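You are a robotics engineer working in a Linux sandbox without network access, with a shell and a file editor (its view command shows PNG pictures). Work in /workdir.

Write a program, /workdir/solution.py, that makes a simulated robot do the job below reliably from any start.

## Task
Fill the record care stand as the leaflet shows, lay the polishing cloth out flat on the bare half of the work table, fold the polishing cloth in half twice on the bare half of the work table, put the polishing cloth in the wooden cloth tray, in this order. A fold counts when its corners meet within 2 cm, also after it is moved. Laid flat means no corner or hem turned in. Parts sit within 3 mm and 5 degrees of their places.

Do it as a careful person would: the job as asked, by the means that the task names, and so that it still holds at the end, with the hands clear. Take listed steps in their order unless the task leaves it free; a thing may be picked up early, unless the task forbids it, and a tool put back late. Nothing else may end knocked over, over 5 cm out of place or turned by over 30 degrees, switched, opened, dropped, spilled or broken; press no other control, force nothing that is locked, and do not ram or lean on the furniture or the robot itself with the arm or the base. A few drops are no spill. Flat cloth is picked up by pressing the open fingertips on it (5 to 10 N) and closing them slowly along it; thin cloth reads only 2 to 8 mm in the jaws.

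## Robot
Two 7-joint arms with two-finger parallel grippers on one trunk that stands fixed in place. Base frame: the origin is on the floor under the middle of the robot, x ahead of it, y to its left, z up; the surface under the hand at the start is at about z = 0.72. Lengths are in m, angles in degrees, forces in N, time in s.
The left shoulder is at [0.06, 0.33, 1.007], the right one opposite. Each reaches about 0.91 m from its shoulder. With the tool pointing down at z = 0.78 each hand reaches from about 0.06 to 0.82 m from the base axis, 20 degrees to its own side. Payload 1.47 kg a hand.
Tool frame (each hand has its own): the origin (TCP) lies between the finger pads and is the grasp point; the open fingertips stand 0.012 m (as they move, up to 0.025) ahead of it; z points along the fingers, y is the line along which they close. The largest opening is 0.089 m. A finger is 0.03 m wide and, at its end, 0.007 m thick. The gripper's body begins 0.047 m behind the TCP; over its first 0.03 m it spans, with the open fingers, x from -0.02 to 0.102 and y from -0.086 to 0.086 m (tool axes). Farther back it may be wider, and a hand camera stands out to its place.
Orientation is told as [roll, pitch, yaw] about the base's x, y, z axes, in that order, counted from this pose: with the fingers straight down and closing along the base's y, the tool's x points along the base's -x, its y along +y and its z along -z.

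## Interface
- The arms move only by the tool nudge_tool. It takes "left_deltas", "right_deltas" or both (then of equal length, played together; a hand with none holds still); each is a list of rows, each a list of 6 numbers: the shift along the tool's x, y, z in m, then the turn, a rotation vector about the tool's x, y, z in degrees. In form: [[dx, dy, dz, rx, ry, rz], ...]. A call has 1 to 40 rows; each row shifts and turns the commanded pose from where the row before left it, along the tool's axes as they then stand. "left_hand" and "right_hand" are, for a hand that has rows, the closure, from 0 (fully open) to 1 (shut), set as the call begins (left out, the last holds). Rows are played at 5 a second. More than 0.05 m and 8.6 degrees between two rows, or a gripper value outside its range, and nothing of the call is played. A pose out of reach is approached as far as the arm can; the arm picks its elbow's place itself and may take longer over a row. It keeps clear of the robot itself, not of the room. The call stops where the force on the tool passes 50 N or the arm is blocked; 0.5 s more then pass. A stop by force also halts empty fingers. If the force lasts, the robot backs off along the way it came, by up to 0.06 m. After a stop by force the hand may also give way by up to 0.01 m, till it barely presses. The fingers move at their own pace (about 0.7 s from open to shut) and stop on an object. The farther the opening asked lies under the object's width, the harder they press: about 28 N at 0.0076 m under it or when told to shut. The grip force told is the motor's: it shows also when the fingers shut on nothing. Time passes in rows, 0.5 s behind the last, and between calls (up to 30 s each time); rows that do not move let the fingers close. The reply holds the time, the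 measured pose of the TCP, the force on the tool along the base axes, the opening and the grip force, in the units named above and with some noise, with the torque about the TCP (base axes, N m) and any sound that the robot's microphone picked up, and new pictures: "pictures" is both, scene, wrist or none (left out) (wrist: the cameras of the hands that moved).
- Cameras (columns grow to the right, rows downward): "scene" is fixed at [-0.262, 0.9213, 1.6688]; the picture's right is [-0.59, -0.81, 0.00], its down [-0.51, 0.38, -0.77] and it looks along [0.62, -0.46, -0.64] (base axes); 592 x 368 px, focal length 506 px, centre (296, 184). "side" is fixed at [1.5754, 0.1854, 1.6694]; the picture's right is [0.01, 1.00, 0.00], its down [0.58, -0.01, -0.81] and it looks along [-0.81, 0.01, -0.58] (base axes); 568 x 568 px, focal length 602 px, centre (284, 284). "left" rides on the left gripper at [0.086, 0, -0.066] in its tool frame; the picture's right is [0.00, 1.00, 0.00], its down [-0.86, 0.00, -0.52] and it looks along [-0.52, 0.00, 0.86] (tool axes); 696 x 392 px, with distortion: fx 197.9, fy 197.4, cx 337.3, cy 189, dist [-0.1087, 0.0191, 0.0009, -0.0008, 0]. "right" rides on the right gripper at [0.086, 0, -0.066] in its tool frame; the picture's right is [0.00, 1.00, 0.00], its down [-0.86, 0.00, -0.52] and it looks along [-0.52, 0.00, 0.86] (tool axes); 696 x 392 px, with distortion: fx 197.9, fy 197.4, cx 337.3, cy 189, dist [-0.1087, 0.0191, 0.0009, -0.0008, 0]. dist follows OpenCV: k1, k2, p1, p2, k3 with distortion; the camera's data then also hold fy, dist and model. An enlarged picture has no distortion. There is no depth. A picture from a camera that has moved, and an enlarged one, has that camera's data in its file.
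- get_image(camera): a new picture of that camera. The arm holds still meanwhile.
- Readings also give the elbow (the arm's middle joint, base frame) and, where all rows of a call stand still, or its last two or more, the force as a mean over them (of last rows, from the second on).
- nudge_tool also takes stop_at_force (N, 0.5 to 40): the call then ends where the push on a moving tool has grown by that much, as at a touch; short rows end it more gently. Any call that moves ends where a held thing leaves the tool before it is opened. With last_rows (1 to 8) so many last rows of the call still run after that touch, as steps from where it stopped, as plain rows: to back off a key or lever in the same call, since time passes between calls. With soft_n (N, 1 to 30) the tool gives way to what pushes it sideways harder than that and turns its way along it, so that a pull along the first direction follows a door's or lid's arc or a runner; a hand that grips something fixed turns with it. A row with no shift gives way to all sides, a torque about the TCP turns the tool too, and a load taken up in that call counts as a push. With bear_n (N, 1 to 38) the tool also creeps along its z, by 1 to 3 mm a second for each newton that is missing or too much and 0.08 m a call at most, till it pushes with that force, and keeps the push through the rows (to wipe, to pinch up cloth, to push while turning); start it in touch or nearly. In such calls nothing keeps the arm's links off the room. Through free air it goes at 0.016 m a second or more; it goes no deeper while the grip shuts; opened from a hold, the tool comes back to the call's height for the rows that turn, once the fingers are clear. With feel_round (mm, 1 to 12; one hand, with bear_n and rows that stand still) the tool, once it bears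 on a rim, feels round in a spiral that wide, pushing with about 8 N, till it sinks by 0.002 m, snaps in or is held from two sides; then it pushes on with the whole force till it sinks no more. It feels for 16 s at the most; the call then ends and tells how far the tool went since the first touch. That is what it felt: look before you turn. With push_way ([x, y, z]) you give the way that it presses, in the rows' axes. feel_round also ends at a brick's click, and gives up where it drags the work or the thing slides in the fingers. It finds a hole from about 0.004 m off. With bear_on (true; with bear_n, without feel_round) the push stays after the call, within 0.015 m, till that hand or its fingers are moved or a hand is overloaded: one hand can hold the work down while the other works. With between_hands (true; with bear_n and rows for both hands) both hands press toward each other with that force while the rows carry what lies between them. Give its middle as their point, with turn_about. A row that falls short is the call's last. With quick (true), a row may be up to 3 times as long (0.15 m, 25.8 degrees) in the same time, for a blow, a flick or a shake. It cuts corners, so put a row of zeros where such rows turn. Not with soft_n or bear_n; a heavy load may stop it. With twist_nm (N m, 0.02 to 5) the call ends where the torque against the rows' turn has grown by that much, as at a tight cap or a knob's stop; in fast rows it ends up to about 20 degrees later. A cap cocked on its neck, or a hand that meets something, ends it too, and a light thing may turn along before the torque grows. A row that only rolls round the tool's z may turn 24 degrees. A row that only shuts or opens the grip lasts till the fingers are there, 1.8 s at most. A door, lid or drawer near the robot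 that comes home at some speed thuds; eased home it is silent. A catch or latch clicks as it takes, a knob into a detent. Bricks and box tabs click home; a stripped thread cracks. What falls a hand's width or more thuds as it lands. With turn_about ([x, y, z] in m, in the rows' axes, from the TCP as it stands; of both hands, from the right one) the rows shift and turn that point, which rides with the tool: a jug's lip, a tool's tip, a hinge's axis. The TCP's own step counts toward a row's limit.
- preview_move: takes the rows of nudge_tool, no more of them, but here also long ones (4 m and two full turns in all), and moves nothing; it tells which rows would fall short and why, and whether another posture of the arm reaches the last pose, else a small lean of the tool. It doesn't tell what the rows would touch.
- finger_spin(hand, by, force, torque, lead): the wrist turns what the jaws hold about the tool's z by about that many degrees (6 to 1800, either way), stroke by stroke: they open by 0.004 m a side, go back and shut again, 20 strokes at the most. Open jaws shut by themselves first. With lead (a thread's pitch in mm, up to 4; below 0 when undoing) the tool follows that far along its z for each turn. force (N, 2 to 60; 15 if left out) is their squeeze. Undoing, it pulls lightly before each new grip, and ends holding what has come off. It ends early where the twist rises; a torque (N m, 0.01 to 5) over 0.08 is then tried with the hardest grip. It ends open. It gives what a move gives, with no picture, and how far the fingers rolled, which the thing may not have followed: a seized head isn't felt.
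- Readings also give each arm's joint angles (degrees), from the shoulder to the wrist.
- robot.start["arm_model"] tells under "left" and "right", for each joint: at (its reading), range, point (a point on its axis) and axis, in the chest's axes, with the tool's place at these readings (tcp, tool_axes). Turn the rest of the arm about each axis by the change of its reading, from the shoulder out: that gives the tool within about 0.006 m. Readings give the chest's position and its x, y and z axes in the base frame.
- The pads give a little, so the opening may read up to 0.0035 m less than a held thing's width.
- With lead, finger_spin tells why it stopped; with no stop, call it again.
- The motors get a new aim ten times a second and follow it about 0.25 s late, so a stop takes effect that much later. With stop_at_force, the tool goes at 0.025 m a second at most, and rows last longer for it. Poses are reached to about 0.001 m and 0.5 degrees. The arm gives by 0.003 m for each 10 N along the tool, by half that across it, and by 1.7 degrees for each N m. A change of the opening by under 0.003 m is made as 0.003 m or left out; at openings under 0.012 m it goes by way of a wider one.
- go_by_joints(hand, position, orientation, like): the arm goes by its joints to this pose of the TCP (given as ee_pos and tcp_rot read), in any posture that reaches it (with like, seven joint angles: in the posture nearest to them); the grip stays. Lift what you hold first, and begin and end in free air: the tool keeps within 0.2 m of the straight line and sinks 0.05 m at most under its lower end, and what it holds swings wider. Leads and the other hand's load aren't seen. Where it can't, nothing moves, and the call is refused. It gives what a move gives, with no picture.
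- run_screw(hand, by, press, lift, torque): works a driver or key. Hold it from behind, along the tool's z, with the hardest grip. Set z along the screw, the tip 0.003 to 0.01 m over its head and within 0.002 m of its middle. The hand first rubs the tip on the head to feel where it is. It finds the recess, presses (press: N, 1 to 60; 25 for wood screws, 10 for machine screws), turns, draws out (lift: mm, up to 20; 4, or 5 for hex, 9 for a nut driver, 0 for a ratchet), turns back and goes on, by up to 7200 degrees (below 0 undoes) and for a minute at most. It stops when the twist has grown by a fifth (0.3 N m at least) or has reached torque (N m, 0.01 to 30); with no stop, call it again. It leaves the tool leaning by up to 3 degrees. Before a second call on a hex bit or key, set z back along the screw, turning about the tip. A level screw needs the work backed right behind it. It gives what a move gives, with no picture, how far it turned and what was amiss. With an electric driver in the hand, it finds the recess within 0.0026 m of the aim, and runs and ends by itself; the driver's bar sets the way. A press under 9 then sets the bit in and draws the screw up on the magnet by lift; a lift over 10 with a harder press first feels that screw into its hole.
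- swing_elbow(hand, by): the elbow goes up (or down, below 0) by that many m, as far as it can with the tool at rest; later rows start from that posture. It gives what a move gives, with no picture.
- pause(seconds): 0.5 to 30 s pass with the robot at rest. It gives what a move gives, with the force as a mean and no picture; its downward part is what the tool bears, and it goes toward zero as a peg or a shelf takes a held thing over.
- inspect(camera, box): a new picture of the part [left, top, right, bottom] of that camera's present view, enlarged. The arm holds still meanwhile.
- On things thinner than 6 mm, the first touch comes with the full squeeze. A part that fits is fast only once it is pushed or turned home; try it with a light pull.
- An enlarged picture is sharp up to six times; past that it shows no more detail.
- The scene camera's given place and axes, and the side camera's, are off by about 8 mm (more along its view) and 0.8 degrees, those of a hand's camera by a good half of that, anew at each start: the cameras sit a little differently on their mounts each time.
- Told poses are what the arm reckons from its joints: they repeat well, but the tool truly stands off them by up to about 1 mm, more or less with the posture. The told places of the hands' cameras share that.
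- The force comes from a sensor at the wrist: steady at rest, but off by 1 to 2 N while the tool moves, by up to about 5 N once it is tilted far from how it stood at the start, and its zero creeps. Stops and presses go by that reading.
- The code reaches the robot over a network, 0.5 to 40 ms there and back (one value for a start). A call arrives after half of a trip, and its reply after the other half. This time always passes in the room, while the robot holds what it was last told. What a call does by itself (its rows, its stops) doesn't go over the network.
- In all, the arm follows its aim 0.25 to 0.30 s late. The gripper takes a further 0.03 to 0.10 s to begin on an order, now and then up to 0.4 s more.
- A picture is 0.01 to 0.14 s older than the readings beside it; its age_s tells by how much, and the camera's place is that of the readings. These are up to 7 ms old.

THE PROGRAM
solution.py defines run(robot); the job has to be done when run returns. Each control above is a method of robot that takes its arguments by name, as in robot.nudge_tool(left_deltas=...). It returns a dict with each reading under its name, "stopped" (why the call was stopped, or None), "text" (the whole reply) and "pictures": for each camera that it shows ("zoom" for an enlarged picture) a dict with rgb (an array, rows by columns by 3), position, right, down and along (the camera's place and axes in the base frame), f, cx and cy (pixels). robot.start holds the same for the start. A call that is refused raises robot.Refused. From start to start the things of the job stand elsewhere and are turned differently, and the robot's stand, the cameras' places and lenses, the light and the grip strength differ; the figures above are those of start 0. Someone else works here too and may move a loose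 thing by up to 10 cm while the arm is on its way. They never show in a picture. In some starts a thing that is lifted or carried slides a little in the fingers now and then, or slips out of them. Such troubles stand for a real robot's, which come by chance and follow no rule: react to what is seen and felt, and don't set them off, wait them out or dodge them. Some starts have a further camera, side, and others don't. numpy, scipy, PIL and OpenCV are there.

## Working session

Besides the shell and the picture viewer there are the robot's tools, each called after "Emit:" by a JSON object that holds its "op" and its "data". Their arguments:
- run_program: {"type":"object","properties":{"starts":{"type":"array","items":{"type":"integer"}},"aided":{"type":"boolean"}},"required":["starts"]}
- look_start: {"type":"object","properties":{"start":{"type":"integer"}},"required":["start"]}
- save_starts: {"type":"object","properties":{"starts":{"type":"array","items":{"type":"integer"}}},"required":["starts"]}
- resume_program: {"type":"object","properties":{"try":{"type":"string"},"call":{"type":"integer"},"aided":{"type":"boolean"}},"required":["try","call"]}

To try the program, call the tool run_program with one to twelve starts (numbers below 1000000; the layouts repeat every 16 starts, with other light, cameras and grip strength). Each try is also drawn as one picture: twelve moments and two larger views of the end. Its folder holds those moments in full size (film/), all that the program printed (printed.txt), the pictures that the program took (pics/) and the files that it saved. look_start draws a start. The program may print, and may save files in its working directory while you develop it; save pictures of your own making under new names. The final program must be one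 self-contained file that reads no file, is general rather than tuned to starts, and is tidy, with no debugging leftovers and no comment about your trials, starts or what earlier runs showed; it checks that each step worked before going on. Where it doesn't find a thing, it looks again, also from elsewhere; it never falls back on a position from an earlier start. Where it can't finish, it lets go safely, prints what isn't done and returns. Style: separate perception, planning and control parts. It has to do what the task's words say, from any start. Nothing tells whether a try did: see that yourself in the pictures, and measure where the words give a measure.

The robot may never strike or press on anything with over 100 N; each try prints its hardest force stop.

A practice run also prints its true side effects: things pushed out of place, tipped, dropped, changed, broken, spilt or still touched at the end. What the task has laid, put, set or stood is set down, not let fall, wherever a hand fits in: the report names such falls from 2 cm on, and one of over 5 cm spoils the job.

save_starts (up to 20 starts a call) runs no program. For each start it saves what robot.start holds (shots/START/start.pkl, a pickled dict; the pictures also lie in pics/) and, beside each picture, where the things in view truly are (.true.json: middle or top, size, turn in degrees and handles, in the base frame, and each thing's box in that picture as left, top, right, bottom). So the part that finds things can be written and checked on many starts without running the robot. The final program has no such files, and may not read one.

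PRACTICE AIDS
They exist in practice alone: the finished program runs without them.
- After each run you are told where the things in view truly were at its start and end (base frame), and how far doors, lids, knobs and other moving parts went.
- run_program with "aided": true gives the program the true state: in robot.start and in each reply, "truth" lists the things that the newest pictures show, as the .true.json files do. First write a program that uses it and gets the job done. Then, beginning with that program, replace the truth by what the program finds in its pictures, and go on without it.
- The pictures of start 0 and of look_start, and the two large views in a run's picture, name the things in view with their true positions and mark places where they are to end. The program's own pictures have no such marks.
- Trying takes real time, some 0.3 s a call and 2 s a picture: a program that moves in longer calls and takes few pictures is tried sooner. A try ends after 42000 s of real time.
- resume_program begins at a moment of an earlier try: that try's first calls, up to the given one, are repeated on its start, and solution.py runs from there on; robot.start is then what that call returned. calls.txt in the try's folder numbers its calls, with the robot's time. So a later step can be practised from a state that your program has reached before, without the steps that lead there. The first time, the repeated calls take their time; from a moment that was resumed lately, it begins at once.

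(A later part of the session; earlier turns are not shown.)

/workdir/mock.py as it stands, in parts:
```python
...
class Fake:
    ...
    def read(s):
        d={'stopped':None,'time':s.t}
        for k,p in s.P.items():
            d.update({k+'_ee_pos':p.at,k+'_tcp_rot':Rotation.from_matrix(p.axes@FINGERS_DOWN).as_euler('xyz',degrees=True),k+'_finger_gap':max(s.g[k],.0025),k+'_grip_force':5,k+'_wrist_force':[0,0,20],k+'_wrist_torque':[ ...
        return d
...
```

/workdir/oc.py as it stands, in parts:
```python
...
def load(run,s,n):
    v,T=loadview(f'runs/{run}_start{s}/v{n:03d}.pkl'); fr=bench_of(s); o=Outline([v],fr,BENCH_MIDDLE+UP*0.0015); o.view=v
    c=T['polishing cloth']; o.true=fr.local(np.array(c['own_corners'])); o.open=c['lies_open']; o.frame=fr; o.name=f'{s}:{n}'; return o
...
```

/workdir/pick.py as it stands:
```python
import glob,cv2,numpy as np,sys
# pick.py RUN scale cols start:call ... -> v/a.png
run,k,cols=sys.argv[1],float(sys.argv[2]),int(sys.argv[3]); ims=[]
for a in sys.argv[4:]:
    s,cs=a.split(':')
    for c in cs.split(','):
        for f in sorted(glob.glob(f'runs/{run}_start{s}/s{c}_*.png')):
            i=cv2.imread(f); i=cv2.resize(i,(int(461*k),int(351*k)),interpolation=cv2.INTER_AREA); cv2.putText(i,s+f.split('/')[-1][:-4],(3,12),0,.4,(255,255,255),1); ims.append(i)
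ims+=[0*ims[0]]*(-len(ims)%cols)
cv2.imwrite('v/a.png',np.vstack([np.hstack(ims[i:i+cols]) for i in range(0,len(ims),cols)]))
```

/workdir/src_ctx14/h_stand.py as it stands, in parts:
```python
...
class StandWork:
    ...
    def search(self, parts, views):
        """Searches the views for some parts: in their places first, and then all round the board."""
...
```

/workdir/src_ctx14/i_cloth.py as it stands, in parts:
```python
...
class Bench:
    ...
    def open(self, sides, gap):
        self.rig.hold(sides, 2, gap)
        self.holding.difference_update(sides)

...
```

```bash
cd /workdir && python pick.py 087 0.5 8 '18:0[2-9]*,1[0-5]*' '27:0[2-8]*' '3:0[2-9]*,1*,2*' '30:0[2-9]*,1*' '7:0[2-9]*,1*,2*' '4:0[2-7]*' '13:1[5-9]*,2*'
```

```text
(no output)
```

View /workdir/v/a.png

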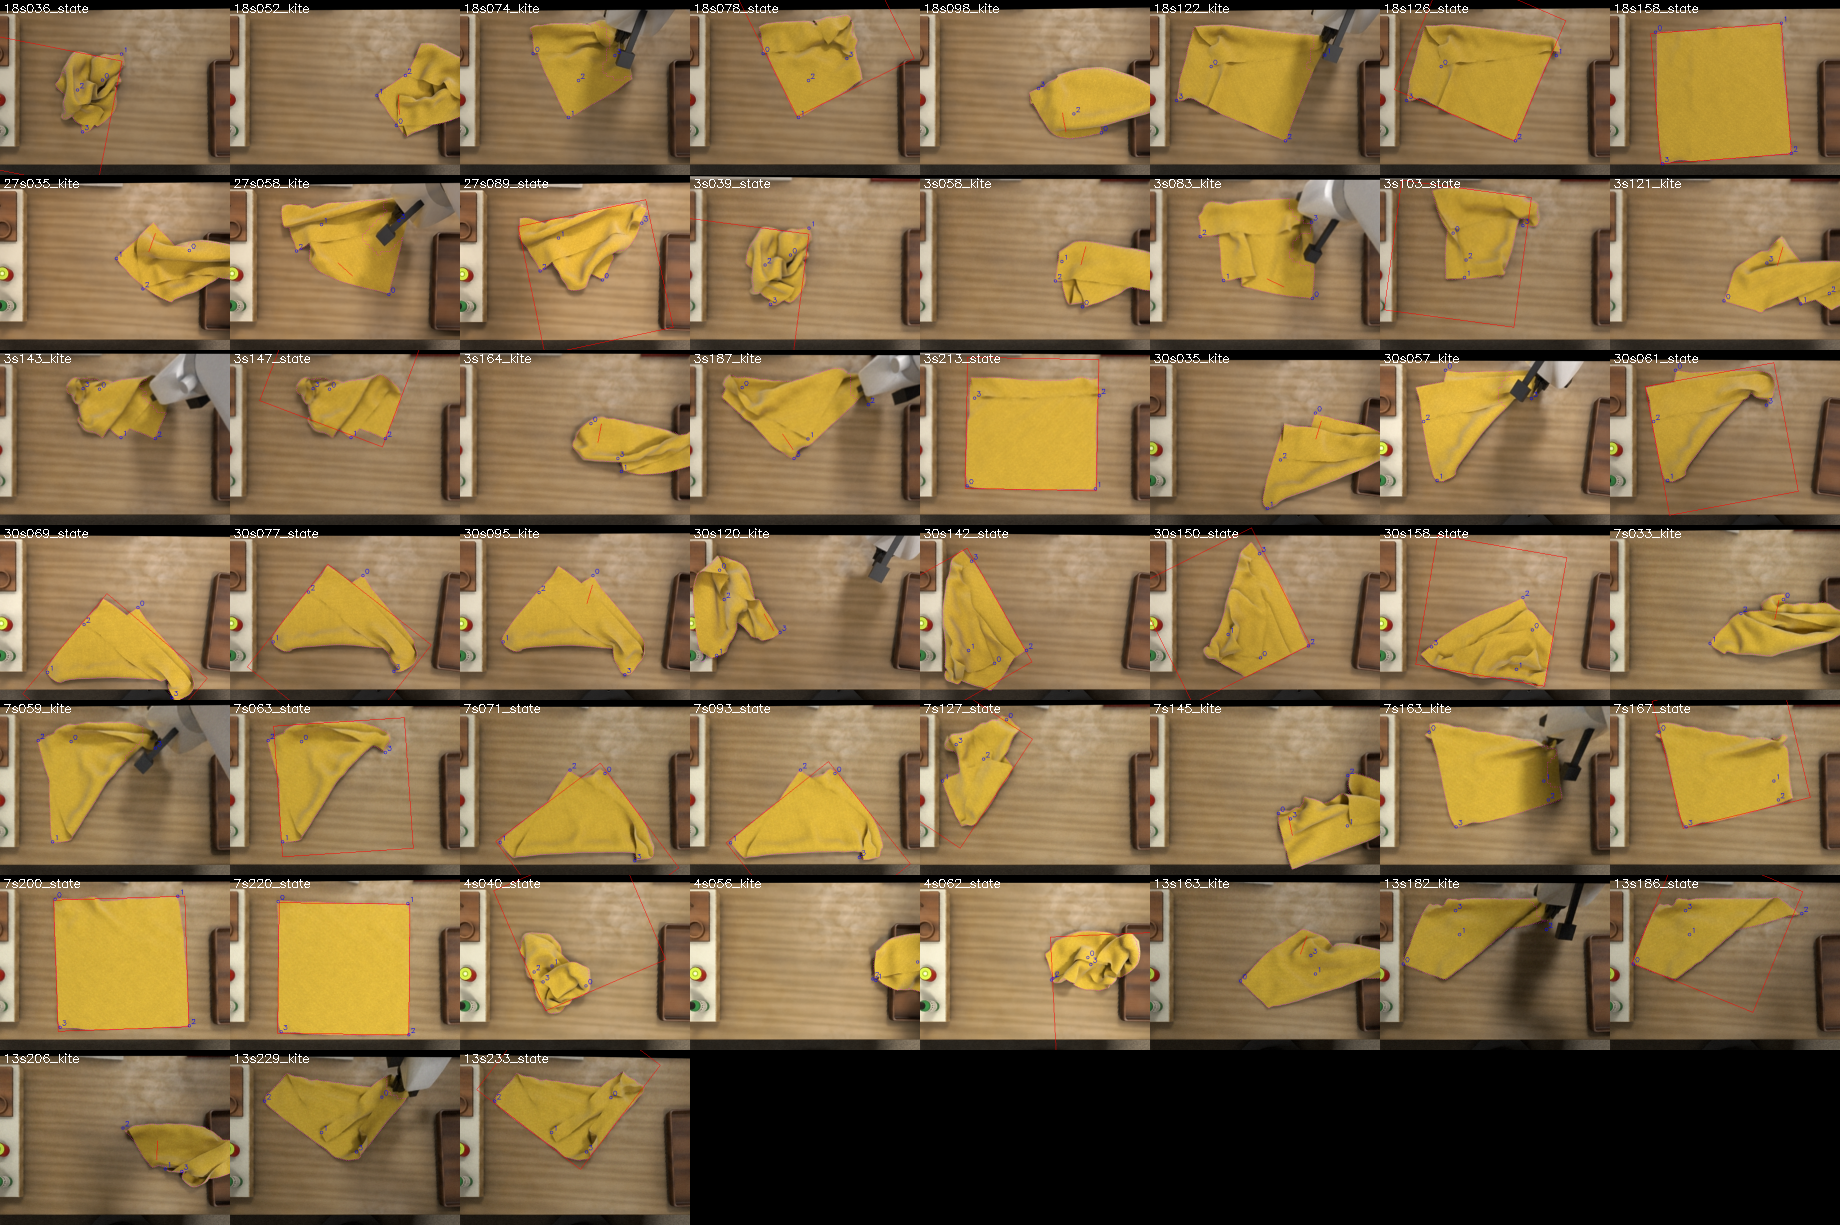

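```bash
cd /workdir && cat > t4.py <<'E'
import glob,re,pickle,numpy as np
for run in ('083','085','086','087'):
  for d in sorted(glob.glob(f'runs/{run}_start*')):
    L=open(d+'/log.txt').read().split('\n'); i=next(k for k,l in enumerate(L) if re.search(r'> (take_by|draw_out)',l))
    v=pickle.load(open(sorted(glob.glob(d+'/v0*.pkl'))[-1],'rb')) if 0 else None
    f=[g for g in sorted(glob.glob(d+'/v0*.pkl')) if int(g[-7:-4])>=15][0]; c=np.array(pickle.load(open(f,'rb'))[5]['polishing cloth']['own_corners'])
    rows=[]
    for l in L[i:i+30]:
        m=re.search(r"bear_n': (\d+)\} r \[([^\]]*)\] \[([^\]]*)\] gap ([\d.]+) g(\d+)",l)
        if m: rows.append((int(m[1]),np.array(m[2].split(),float),np.array(m[3].split(),float),float(m[4]),int(m[5])))
        elif rows: break
    from scipy.spatial.transform import Rotation as R
    p=rows[-1][1]; ax=R.from_euler('xyz',rows[-1][2],degrees=True).as_matrix()@np.diag([-1,1,-1]); tip=p+24*ax[:,2]
    o=[float(re.search(r'open ([\d.]+)',l)[1]) for l in L[i:] if 'TRUE' in l][:3]
    print(d[5:].ljust(12),'rel3',(tip-c[3]*1000).round(),'rot',rows[-1][2].round(),'F',rows[0][0],'open',rows[0][3],'z0 %.0f'%rows[1][1][2],'gap',rows[-1][3],rows[-1][4],o)
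E
python t4.py; python pick.py 087 2.0 2 '18:017,036'; python - <<'E'
import cv2
i=cv2.imread('/workdir/v/a.png'); a=i[150:600,200:620]; b=i[150:600,922+200:922+620]
import numpy as np
cv2.imwrite('/workdir/v/a.png',cv2.resize(np.hstack([a,b]),None,fx=1.6,fy=1.6,interpolation=cv2.INTER_CUBIC))
E
```

```text
083_start1   rel3 [ 23. -14.   2.] rot [  1.  -0. -38.] F 10 open 30.0 z0 748 gap 2.4 6 [0.4, 0.24, 0.25]
083_start13  rel3 [ 22. -16.   2.] rot [  0.  -0. -44.] F 10 open 29.9 z0 747 gap 1.6 7 [0.42, 0.53, 0.52]
083_start18  rel3 [ 21. -17.   1.] rot [  1.  -0. -42.] F 10 open 30.0 z0 747 gap 2.0 6 [0.4, 0.47, 0.46]
083_start25  rel3 [ 23. -18.   1.] rot [  0.  -0. -41.] F 10 open 29.9 z0 746 gap 2.0 22 [0.36, 0.57, 0.57]
083_start29  rel3 [ 21. -17.   2.] rot [  0.  -0. -43.] F 10 open 29.9 z0 748 gap 3.2 8 [0.37, 0.72, 0.72]
083_start3   rel3 [ 25. -15.   3.] rot [  2. -10. -24.] F 10 open 30.1 z0 748 gap 1.9 7 [0.34, 0.84, 0.85]
083_start30  rel3 [ 22. -15.   2.] rot [  1.   0. -41.] F 10 open 30.0 z0 747 gap 4.0 10 [0.42, 0.79, 0.8]
083_start32  rel3 [ 20. -16.   1.] rot [  0.   0. -44.] F 10 open 30.0 z0 747 gap 2.7 5 [0.34, 0.7, 0.7]
085_start1   rel3 [ 24. -14.   2.] rot [ -1.   0. 142.] F 10 open 30.0 z0 747 gap 8.0 17 [0.32, 0.31, 0.31]
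085_start13  rel3 [ 21. -18.   2.] rot [ -0.   0. 129.] F 10 open 29.9 z0 746 gap 2.8 3 [0.42, 0.46, 0.7]
085_start18  rel3 [ 21. -19.   2.] rot [ -0.   0. 134.] F 10 open 30.0 z0 746 gap 4.0 8 [0.42, 0.42, 0.2]
085_start25  rel3 [ 22. -18.   2.] rot [  0.  -0. 138.] F 10 open 29.7 z0 746 gap 3.3 21 [0.41, 0.81, 0.82]
085_start27  rel3 [ 23. -16.   2.] rot [ -1.   0. 138.] F 10 open 30.1 z0 747 gap 3.5 8 [0.46, 0.44, 0.45]
085_start29  rel3 [ 20. -16.   2.] rot [ -0.   0. 137.] F 10 open 29.9 z0 747 gap 2.7 28 [0.51, 0.63, 0.71]
085_start3   rel3 [ 25. -15.   3.] rot [ -2.  10. 156.] F 10 open 30.1 z0 748 gap 1.6 6 [0.23, 0.25, 0.23]
085_start30  rel3 [ 22. -16.   2.] rot [  0.   0. 139.] F 10 open 30.0 z0 747 gap 4.0 26 [0.45, 0.45, 0.46]Traceback (most recent call last):
  File "/workdir/t4.py", line 13, in <module>
    p=rows[-1][1]; ax=R.from_euler('xyz',rows[-1][2],degrees=True).as_matrix()@np.diag([-1,1,-1]); tip=p+24*ax[:,2]
      ~~~~^^^^
IndexError: list index out of range
```

View /workdir/v/a.png

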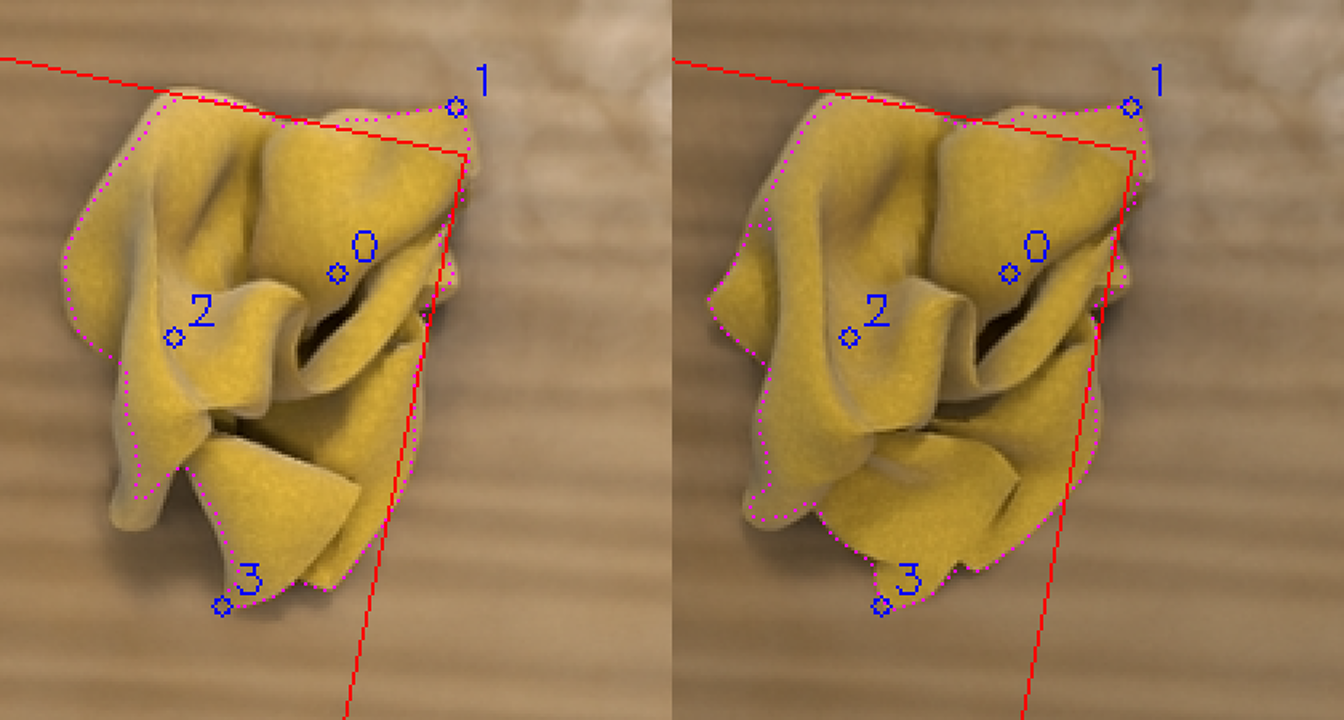

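```bash
cd /workdir && python - <<'E'
import glob,cv2,numpy as np
fs=[f for r in ('087','086','085') for f in sorted(glob.glob(f'runs/{r}_start*/s*pinched*.png'))]
ims=[]
for f in fs:
    i=cv2.imread(f); i=cv2.resize(i,(460,int(460*i.shape[0]/i.shape[1])),interpolation=cv2.INTER_AREA)[:330]; i=np.vstack([i,np.zeros((330-len(i),460,3),np.uint8)]); cv2.putText(i,f[5:22],(3,12),0,.45,(255,255,255),1); ims.append(i)
ims+=[0*ims[0]]*(-len(ims)%4)
cv2.imwrite('v/a.png',np.vstack([np.hstack(ims[i:i+4]) for i in range(0,len(ims),4)]))
E
for r in 083 085 086; do for d in runs/${r}_start*; do awk -v d=$d '/> fold_second/{f=1; print "== " d; print last} /TRUE/{last=$0} f&&/TRUE|GAPS|> [a-z]|SETBACK/{print}' $d/log.txt | head -14 | cut -c1-170; done; done
```

```text
== runs/083_start25
275.5   TRUE [[14, 28, 9], [324, 42, 2], [327, 43, 1], [15, 27, 8]] open 0.51 top 9 sides [  2. 310.   3. 312.] MEET 313
275.5 > fold_second
303.1   GAPS ridge [45.5, 2.4]
315.1   GAPS pinched [12.3, 2.4]
315.1   TRUE [[41, 33, 6], [299, 40, 2], [312, 37, 1], [39, 30, 6]] open 0.44 top 28 sides [  4. 258.  13. 273.] MEET 273
319.2   GAPS hang [12.3, 2.4]
348.8   TRUE [[3, 23, 1], [22, 29, 1], [-23, -7, 4], [-37, -60, -10]] open 0.3 top 23 sides [93. 20. 58. 57.] MEET 107
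348.8 > pull_in
365.2   TRUE [[80, 73, 1], [99, 80, 1], [56, 42, 11], [42, -11, 10]] open 0.31 top 24 sides [93. 20. 58. 55.] MEET 108
369.5 > draw_out
401.9   TRUE [[106, -196, 22], [81, -199, 1], [68, -243, 13], [103, -277, 19]] open 0.23 top 74 sides [81. 33. 48. 49.] MEET 83
== runs/083_start29
224.7   TRUE [[12, 27, 7], [321, 32, 17], [326, 42, 1], [15, 24, 6]] open 0.5 top 17 sides [  4. 309.  20. 312.] MEET 314
224.7 > fold_second
245.4   GAPS ridge [45.6, 2.7]
259.0   GAPS pinched [11.6, 2.7]
259.0   TRUE [[40, 32, 7], [296, 30, 17], [302, 41, 1], [43, 29, 6]] open 0.44 top 32 sides [  4. 256.  20. 259.] MEET 262
263.1   GAPS hang [11.6, 2.7]
289.1   TRUE [[13, 37, 1], [27, 30, 1], [-28, -62, -28], [-37, -63, -15]] open 0.31 top 24 sides [113.  16. 112.  16.] MEET 115
289.1 > pull_in
305.7   TRUE [[92, 87, 1], [106, 80, 1], [38, -11, 1], [38, -11, 5]] open 0.31 top 25 sides [112.  16. 114.   4.] MEET 114
310.1 > draw_out
338.4   TRUE [[85, -292, 7], [228, -116, 5], [103, -79, 1], [128, -298, 39]] open 0.31 top 63 sides [ 54. 226. 131. 225.] MEET 226
338.4 > spread_by
352.8   GAPS second [2.4, 2.4]
== runs/083_start3
233.6   TRUE [[15, 31, 4], [326, 41, 4], [329, 42, 1], [17, 30, 3]] open 0.52 top 8 sides [  2. 311.   4. 312.] MEET 314
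233.6 > fold_second
255.0   GAPS ridge [46.1, 3.2]
267.5   GAPS pinched [2.9, 2.9]
267.5   TRUE [[54, 42, 1], [297, 39, 4], [313, 33, 1], [39, 29, 4]] open 0.44 top 32 sides [ 20. 243.  17. 274.] MEET 274
271.5   GAPS hang [2.9, 2.9]
296.2   TRUE [[20, 39, 2], [24, 33, 1], [6, 24, 1], [4, 23, 6]] open 0.27 top 28 sides [23.  7. 20.  5.] MEET 23
300.6 > draw_out
331.7   TRUE [[102, -220, 23], [96, -167, 1], [91, -230, 20], [98, -223, 24]] open 0.21 top 75 sides [ 5. 58. 66. 11.] MEET 66
== runs/083_start30
228.9   TRUE [[15, 28, 6], [329, 31, 4], [331, 37, 1], [16, 26, 4]] open 0.49 top 23 sides [  3. 314.   7. 315.] MEET 316
228.9 > fold_second
251.7   GAPS ridge [45.6, 3.2]
268.4   GAPS pinched [3.6, 3.2]
268.4   TRUE [[52, 37, 2], [296, 40, 4], [312, 36, 1], [40, 23, 7]] open 0.43 top 31 sides [ 19. 244.  17. 272.] MEET 272
272.5   GAPS hang [3.6, 3.2]
297.8   TRUE [[19, 38, 1], [20, 23, 1], [2, 18, 1], [5, 23, 8]] open 0.27 top 24 sides [22. 15. 19.  9.] MEET 26
302.5 > draw_out
333.3   TRUE [[148, -284, 51], [108, -140, 13], [129, -314, 42], [135, -301, 43]] open 0.18 top 74 sides [ 23. 154. 178.  14.] MEET 178
== runs/083_start32
276.2   TRUE [[13, 27, 5], [321, 40, 5], [322, 39, 1], [14, 26, 3]] open 0.51 top 7 sides [  2. 308.   4. 308.] MEET 309
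276.2 > fold_second
299.6   GAPS ridge [45.9, 3.9]
314.6   GAPS pinched [3.6, 3.9]
314.6   TRUE [[51, 39, 4], [291, 42, 5], [293, 42, 1], [51, 38, 3]] open 0.42 top 33 sides [  1. 240.   4. 242.] MEET 242
318.6   GAPS hang [3.6, 3.9]
343.6   TRUE [[19, 40, 7], [22, 31, 1], [23, 33, 2], [19, 38, 6]] open 0.26 top 11 sides [ 2. 11.  2.  8.] MEET 11
343.6 > shift
363.5   TRUE [[266, -66, 7], [257, -67, 1], [259, -69, 2], [264, -65, 6]] open 0.26 top 11 sides [ 2. 11.  3.  8.] MEET 11
363.5 > put_away
378.9   GAPS taken [0.0, 3.6]
378.9   TRUE [[263, -72, 7], [255, -73, 1], [257, -75, 2], [262, -71, 6]] open 0.25 top 20 sides [ 2. 10.  3.  8.] MEET 10
395.7   TRUE [[237, -291, 12], [228, -292, 6], [229, -294, 7], [235, -290, 11]] open 0.26 top 18 sides [ 2. 11.  2.  8.] MEET 11
== runs/085_start1
520.1   TRUE [[328, 41, 7], [323, 40, 5], [16, 25, 1], [19, 27, 1]] open 0.5 top 9 sides [309.   5. 307.   4.] MEET 312
520.1 > fold_second
541.6   GAPS ridge [46.0, 4.0]
543.6   GAPS tent [64.0, 4.0]
543.6   TRUE [[326, 24, 7], [321, 24, 5], [23, 9, 1], [26, 11, 1]] open 0.47 top 40 sides [300.   5. 298.   4.] MEET 303
558.4   GAPS pinched [11.2, 4.0]
558.4   TRUE [[301, 36, 7], [299, 34, 6], [46, 22, 1], [53, 27, 1]] open 0.41 top 39 sides [248.   3. 253.   9.] MEET 255
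562.0   GAPS tent [64.0, 4.0]
562.0   TRUE [[322, 20, 7], [320, 18, 5], [31, 2, 1], [36, 6, 1]] open 0.44 top 61 sides [286.   3. 289.   6.] MEET 292
575.2   GAPS pinched [9.6, 4.0]
575.2   TRUE [[299, 28, 7], [297, 26, 5], [56, 14, 1], [66, 20, 1]] open 0.38 top 61 sides [233.   3. 241.  12.] MEET 243
577.0 < SETBACK fold_second the layers don't rise to one ridge
600.1   TRUE [[323, 16, 7], [321, 14, 5], [30, 2, 1], [37, 8, 1]] open 0.44 top 30 sides [286.   3. 291.   9.] MEET 293
== runs/085_start13
315.1   TRUE [[13, 22, 10], [323, 43, 10], [327, 43, 1], [19, 16, 8]] open 0.51 top 12 sides [  9. 311.  10. 309.] MEET 315
315.1 > fold_second
341.3   GAPS ridge [46.0, 3.9]
343.2   GAPS tent [63.9, 3.9]
343.2   TRUE [[18, 7, 10], [320, 25, 9], [324, 25, 1], [25, 2, 8]] open 0.47 top 42 sides [  9. 302.   9. 300.] MEET 307
360.8   GAPS pinched [5.3, 3.9]
360.8   TRUE [[49, 26, 10], [295, 37, 8], [299, 37, 1], [54, 20, 8]] open 0.4 top 42 sides [  8. 246.   8. 246.] MEET 250
383.1   TRUE [[27, 41, 13], [25, 36, 1], [27, 42, 1], [32, 35, 9]] open 0.26 top 13 sides [ 9. 13.  6. 12.] MEET 13
383.1 > shift
402.0   TRUE [[202, -28, 13], [196, -25, 1], [202, -27, 1], [196, -32, 9]] open 0.26 top 13 sides [ 8. 14.  6. 11.] MEET 14
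402.0 > put_away
417.4   GAPS taken [0.0, 3.7]
417.4   TRUE [[201, -36, 14], [194, -34, 1], [200, -35, 1], [194, -41, 9]] open 0.24 top 21 sides [10. 15.  6. 12.] MEET 15
== runs/085_start25
258.7   TRUE [[13, 26, 10], [324, 41, 4], [330, 43, 1], [19, 23, 8]] open 0.51 top 10 sides [  7. 311.   7. 312.] MEET 318
258.7 > fold_second
281.3   GAPS ridge [46.0, 2.9]
283.3   GAPS tent [64.0, 2.9]
283.3   TRUE [[23, 11, 10], [320, 24, 4], [327, 25, 1], [28, 9, 8]] open 0.47 top 41 sides [  6. 297.   8. 299.] MEET 304
293.5   GAPS pinched [6.8, 2.9]
293.5   TRUE [[50, 28, 10], [289, 37, 5], [307, 35, 1], [54, 24, 8]] open 0.41 top 41 sides [  6. 239.  19. 253.] MEET 257
316.4   TRUE [[29, 40, 12], [45, 39, 1], [27, 39, 1], [30, 33, 10]] open 0.26 top 17 sides [ 7. 19. 18. 11.] MEET 19
316.4 > shift
335.5   TRUE [[202, -19, 12], [203, -35, 1], [201, -16, 1], [195, -21, 10]] open 0.26 top 17 sides [ 8. 19. 19. 12.] MEET 19
335.5 > put_away
351.5   GAPS taken [0.0, 3.5]
351.5   TRUE [[201, -27, 11], [203, -41, 1], [200, -22, 1], [195, -27, 10]] open 0.25 top 21 sides [ 6. 17. 19. 11.] MEET 19
== runs/085_start27
432.4   TRUE [[327, 41, 1], [322, 42, 1], [13, 26, 6], [18, 28, 7]] open 0.51 top 15 sides [309.   5. 309.   5.] MEET 314
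432.4 > fold_second
457.3   GAPS ridge [46.1, 3.5]
459.3   GAPS tent [64.0, 3.5]
459.3   TRUE [[324, 25, 1], [320, 27, 1], [20, 11, 6], [25, 13, 7]] open 0.47 top 39 sides [299.   4. 300.   5.] MEET 304
471.6   GAPS pinched [3.2, 3.5]
471.6   TRUE [[295, 44, 1], [308, 33, 1], [39, 22, 6], [54, 32, 4]] open 0.43 top 39 sides [241.  17. 269.  18.] MEET 269
494.2   TRUE [[23, 40, 1], [7, 28, 1], [5, 31, 7], [23, 39, 3]] open 0.27 top 27 sides [ 2. 20.  7. 20.] MEET 21
494.2 > press_crease
504.1 < SETBACK press_crease the fingertips don't bear on the cloth
517.6   TRUE [[23, 40, 1], [7, 28, 1], [5, 31, 7], [23, 39, 3]] open 0.27 top 27 sides [ 2. 20.  7. 20.] MEET 21
517.6 > loosen
517.6 > draw_out
== runs/085_start32
308.9   TRUE [[13, 27, 10], [327, 41, 3], [328, 36, 2], [16, 26, 8]] open 0.51 top 10 sides [  4. 314.   5. 312.] MEET 315
308.9 > fold_second
329.9   GAPS ridge [45.6, 2.7]
331.8   GAPS tent [63.6, 2.7]
331.8   TRUE [[21, 9, 11], [321, 25, 2], [321, 20, 2], [24, 8, 9]] open 0.46 top 41 sides [  4. 301.   5. 297.] MEET 301
342.7   GAPS pinched [3.9, 2.7]
342.7   TRUE [[52, 32, 10], [295, 38, 2], [298, 33, 2], [55, 30, 8]] open 0.41 top 41 sides [  4. 243.   6. 243.] MEET 246
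365.1   TRUE [[24, 36, 12], [26, 29, 1], [27, 28, 2], [26, 33, 10]] open 0.26 top 13 sides [ 4. 13.  2.  9.] MEET 13
365.1 > shift
384.0   TRUE [[265, -64, 11], [258, -64, 1], [256, -65, 2], [261, -65, 8]] open 0.26 top 13 sides [ 5. 12.  2.  8.] MEET 13
384.0 > put_away
399.5   GAPS taken [0.0, 3.6]
399.5   TRUE [[262, -70, 12], [255, -70, 1], [254, -71, 2], [259, -71, 8]] open 0.25 top 22 sides [ 5. 13.  2.  8.] MEET 13
== runs/086_start32
227.0   TRUE [[12, 26, 6], [324, 40, 3], [332, 37, 1], [18, 25, 5]] open 0.52 top 7 sides [  6. 312.   9. 314.] MEET 320
227.0 > fold_second
248.5   GAPS ridge [(45.9, 0), (2.7, 27)] 
250.5   GAPS tent [(63.9, 0), (2.4, 26)] 
260.9   GAPS pinched [(3.9, 10), (2.4, 27)] LEN 243
260.9   TRUE [[53, 32, 7], [288, 34, 3], [302, 33, 1], [56, 30, 6]] open 0.4 top 40 sides [  4. 235.  14. 246.] MEET 249
283.3   TRUE [[20, 37, 9], [38, 36, 1], [19, 33, 1], [21, 32, 7]] open 0.26 top 18 sides [ 5. 20. 19.  6.] MEET 20
283.3 > shift
302.3   TRUE [[265, -65, 8], [263, -82, 1], [261, -64, 1], [260, -65, 6]] open 0.26 top 18 sides [ 5. 18. 18.  5.] MEET 18
302.3 > put_away
317.8   GAPS taken [(0.0, 20), (3.6, 26)] 
317.8   TRUE [[262, -71, 9], [262, -87, 1], [259, -69, 1], [258, -71, 6]] open 0.25 top 23 sides [ 5. 18. 18.  5.] MEET 18
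331.9   TRUE [[233, -287, 13], [231, -294, 6], [231, -287, 7], [229, -287, 12]] open 0.26 top 20 sides [ 4. 10.  7.  5.] MEET 10
== runs/086_start7
256.8   TRUE [[12, 26, 4], [325, 42, 2], [329, 43, 1], [17, 26, 3]] open 0.51 top 6 sides [  5. 313.   4. 313.] MEET 318
256.8 > fold_second
277.8   GAPS ridge [(46.0, 0), (4.8, 5)] 
279.8   GAPS tent [(64.0, 0), (4.4, 4)] 
291.4   GAPS pinched [(3.3, 15), (4.4, 5)] LEN 244
291.4   TRUE [[53, 33, 3], [286, 37, 1], [308, 31, 1], [56, 32, 2]] open 0.39 top 39 sides [  3. 233.  23. 252.] MEET 255
313.5   TRUE [[21, 40, 5], [54, 37, 1], [20, 36, 1], [24, 38, 4]] open 0.24 top 35 sides [ 4. 33. 34.  5.] MEET 34
313.5 > shift
332.3   TRUE [[225, -38, 5], [224, -70, 1], [222, -36, 1], [224, -40, 4]] open 0.25 top 23 sides [ 2. 32. 34.  5.] MEET 34
332.3 > put_away
352.5   GAPS taken [(0.0, 23), (4.4, 8)] 
352.5   TRUE [[222, -43, 5], [224, -72, 1], [219, -40, 1], [222, -44, 4]] open 0.25 top 24 sides [ 1. 29. 32.  6.] MEET 32
366.6   TRUE [[233, -265, 10], [229, -279, 6], [229, -261, 6], [232, -267, 9]] open 0.26 top 28 sides [ 2. 15. 18.  7.] MEET 18
```

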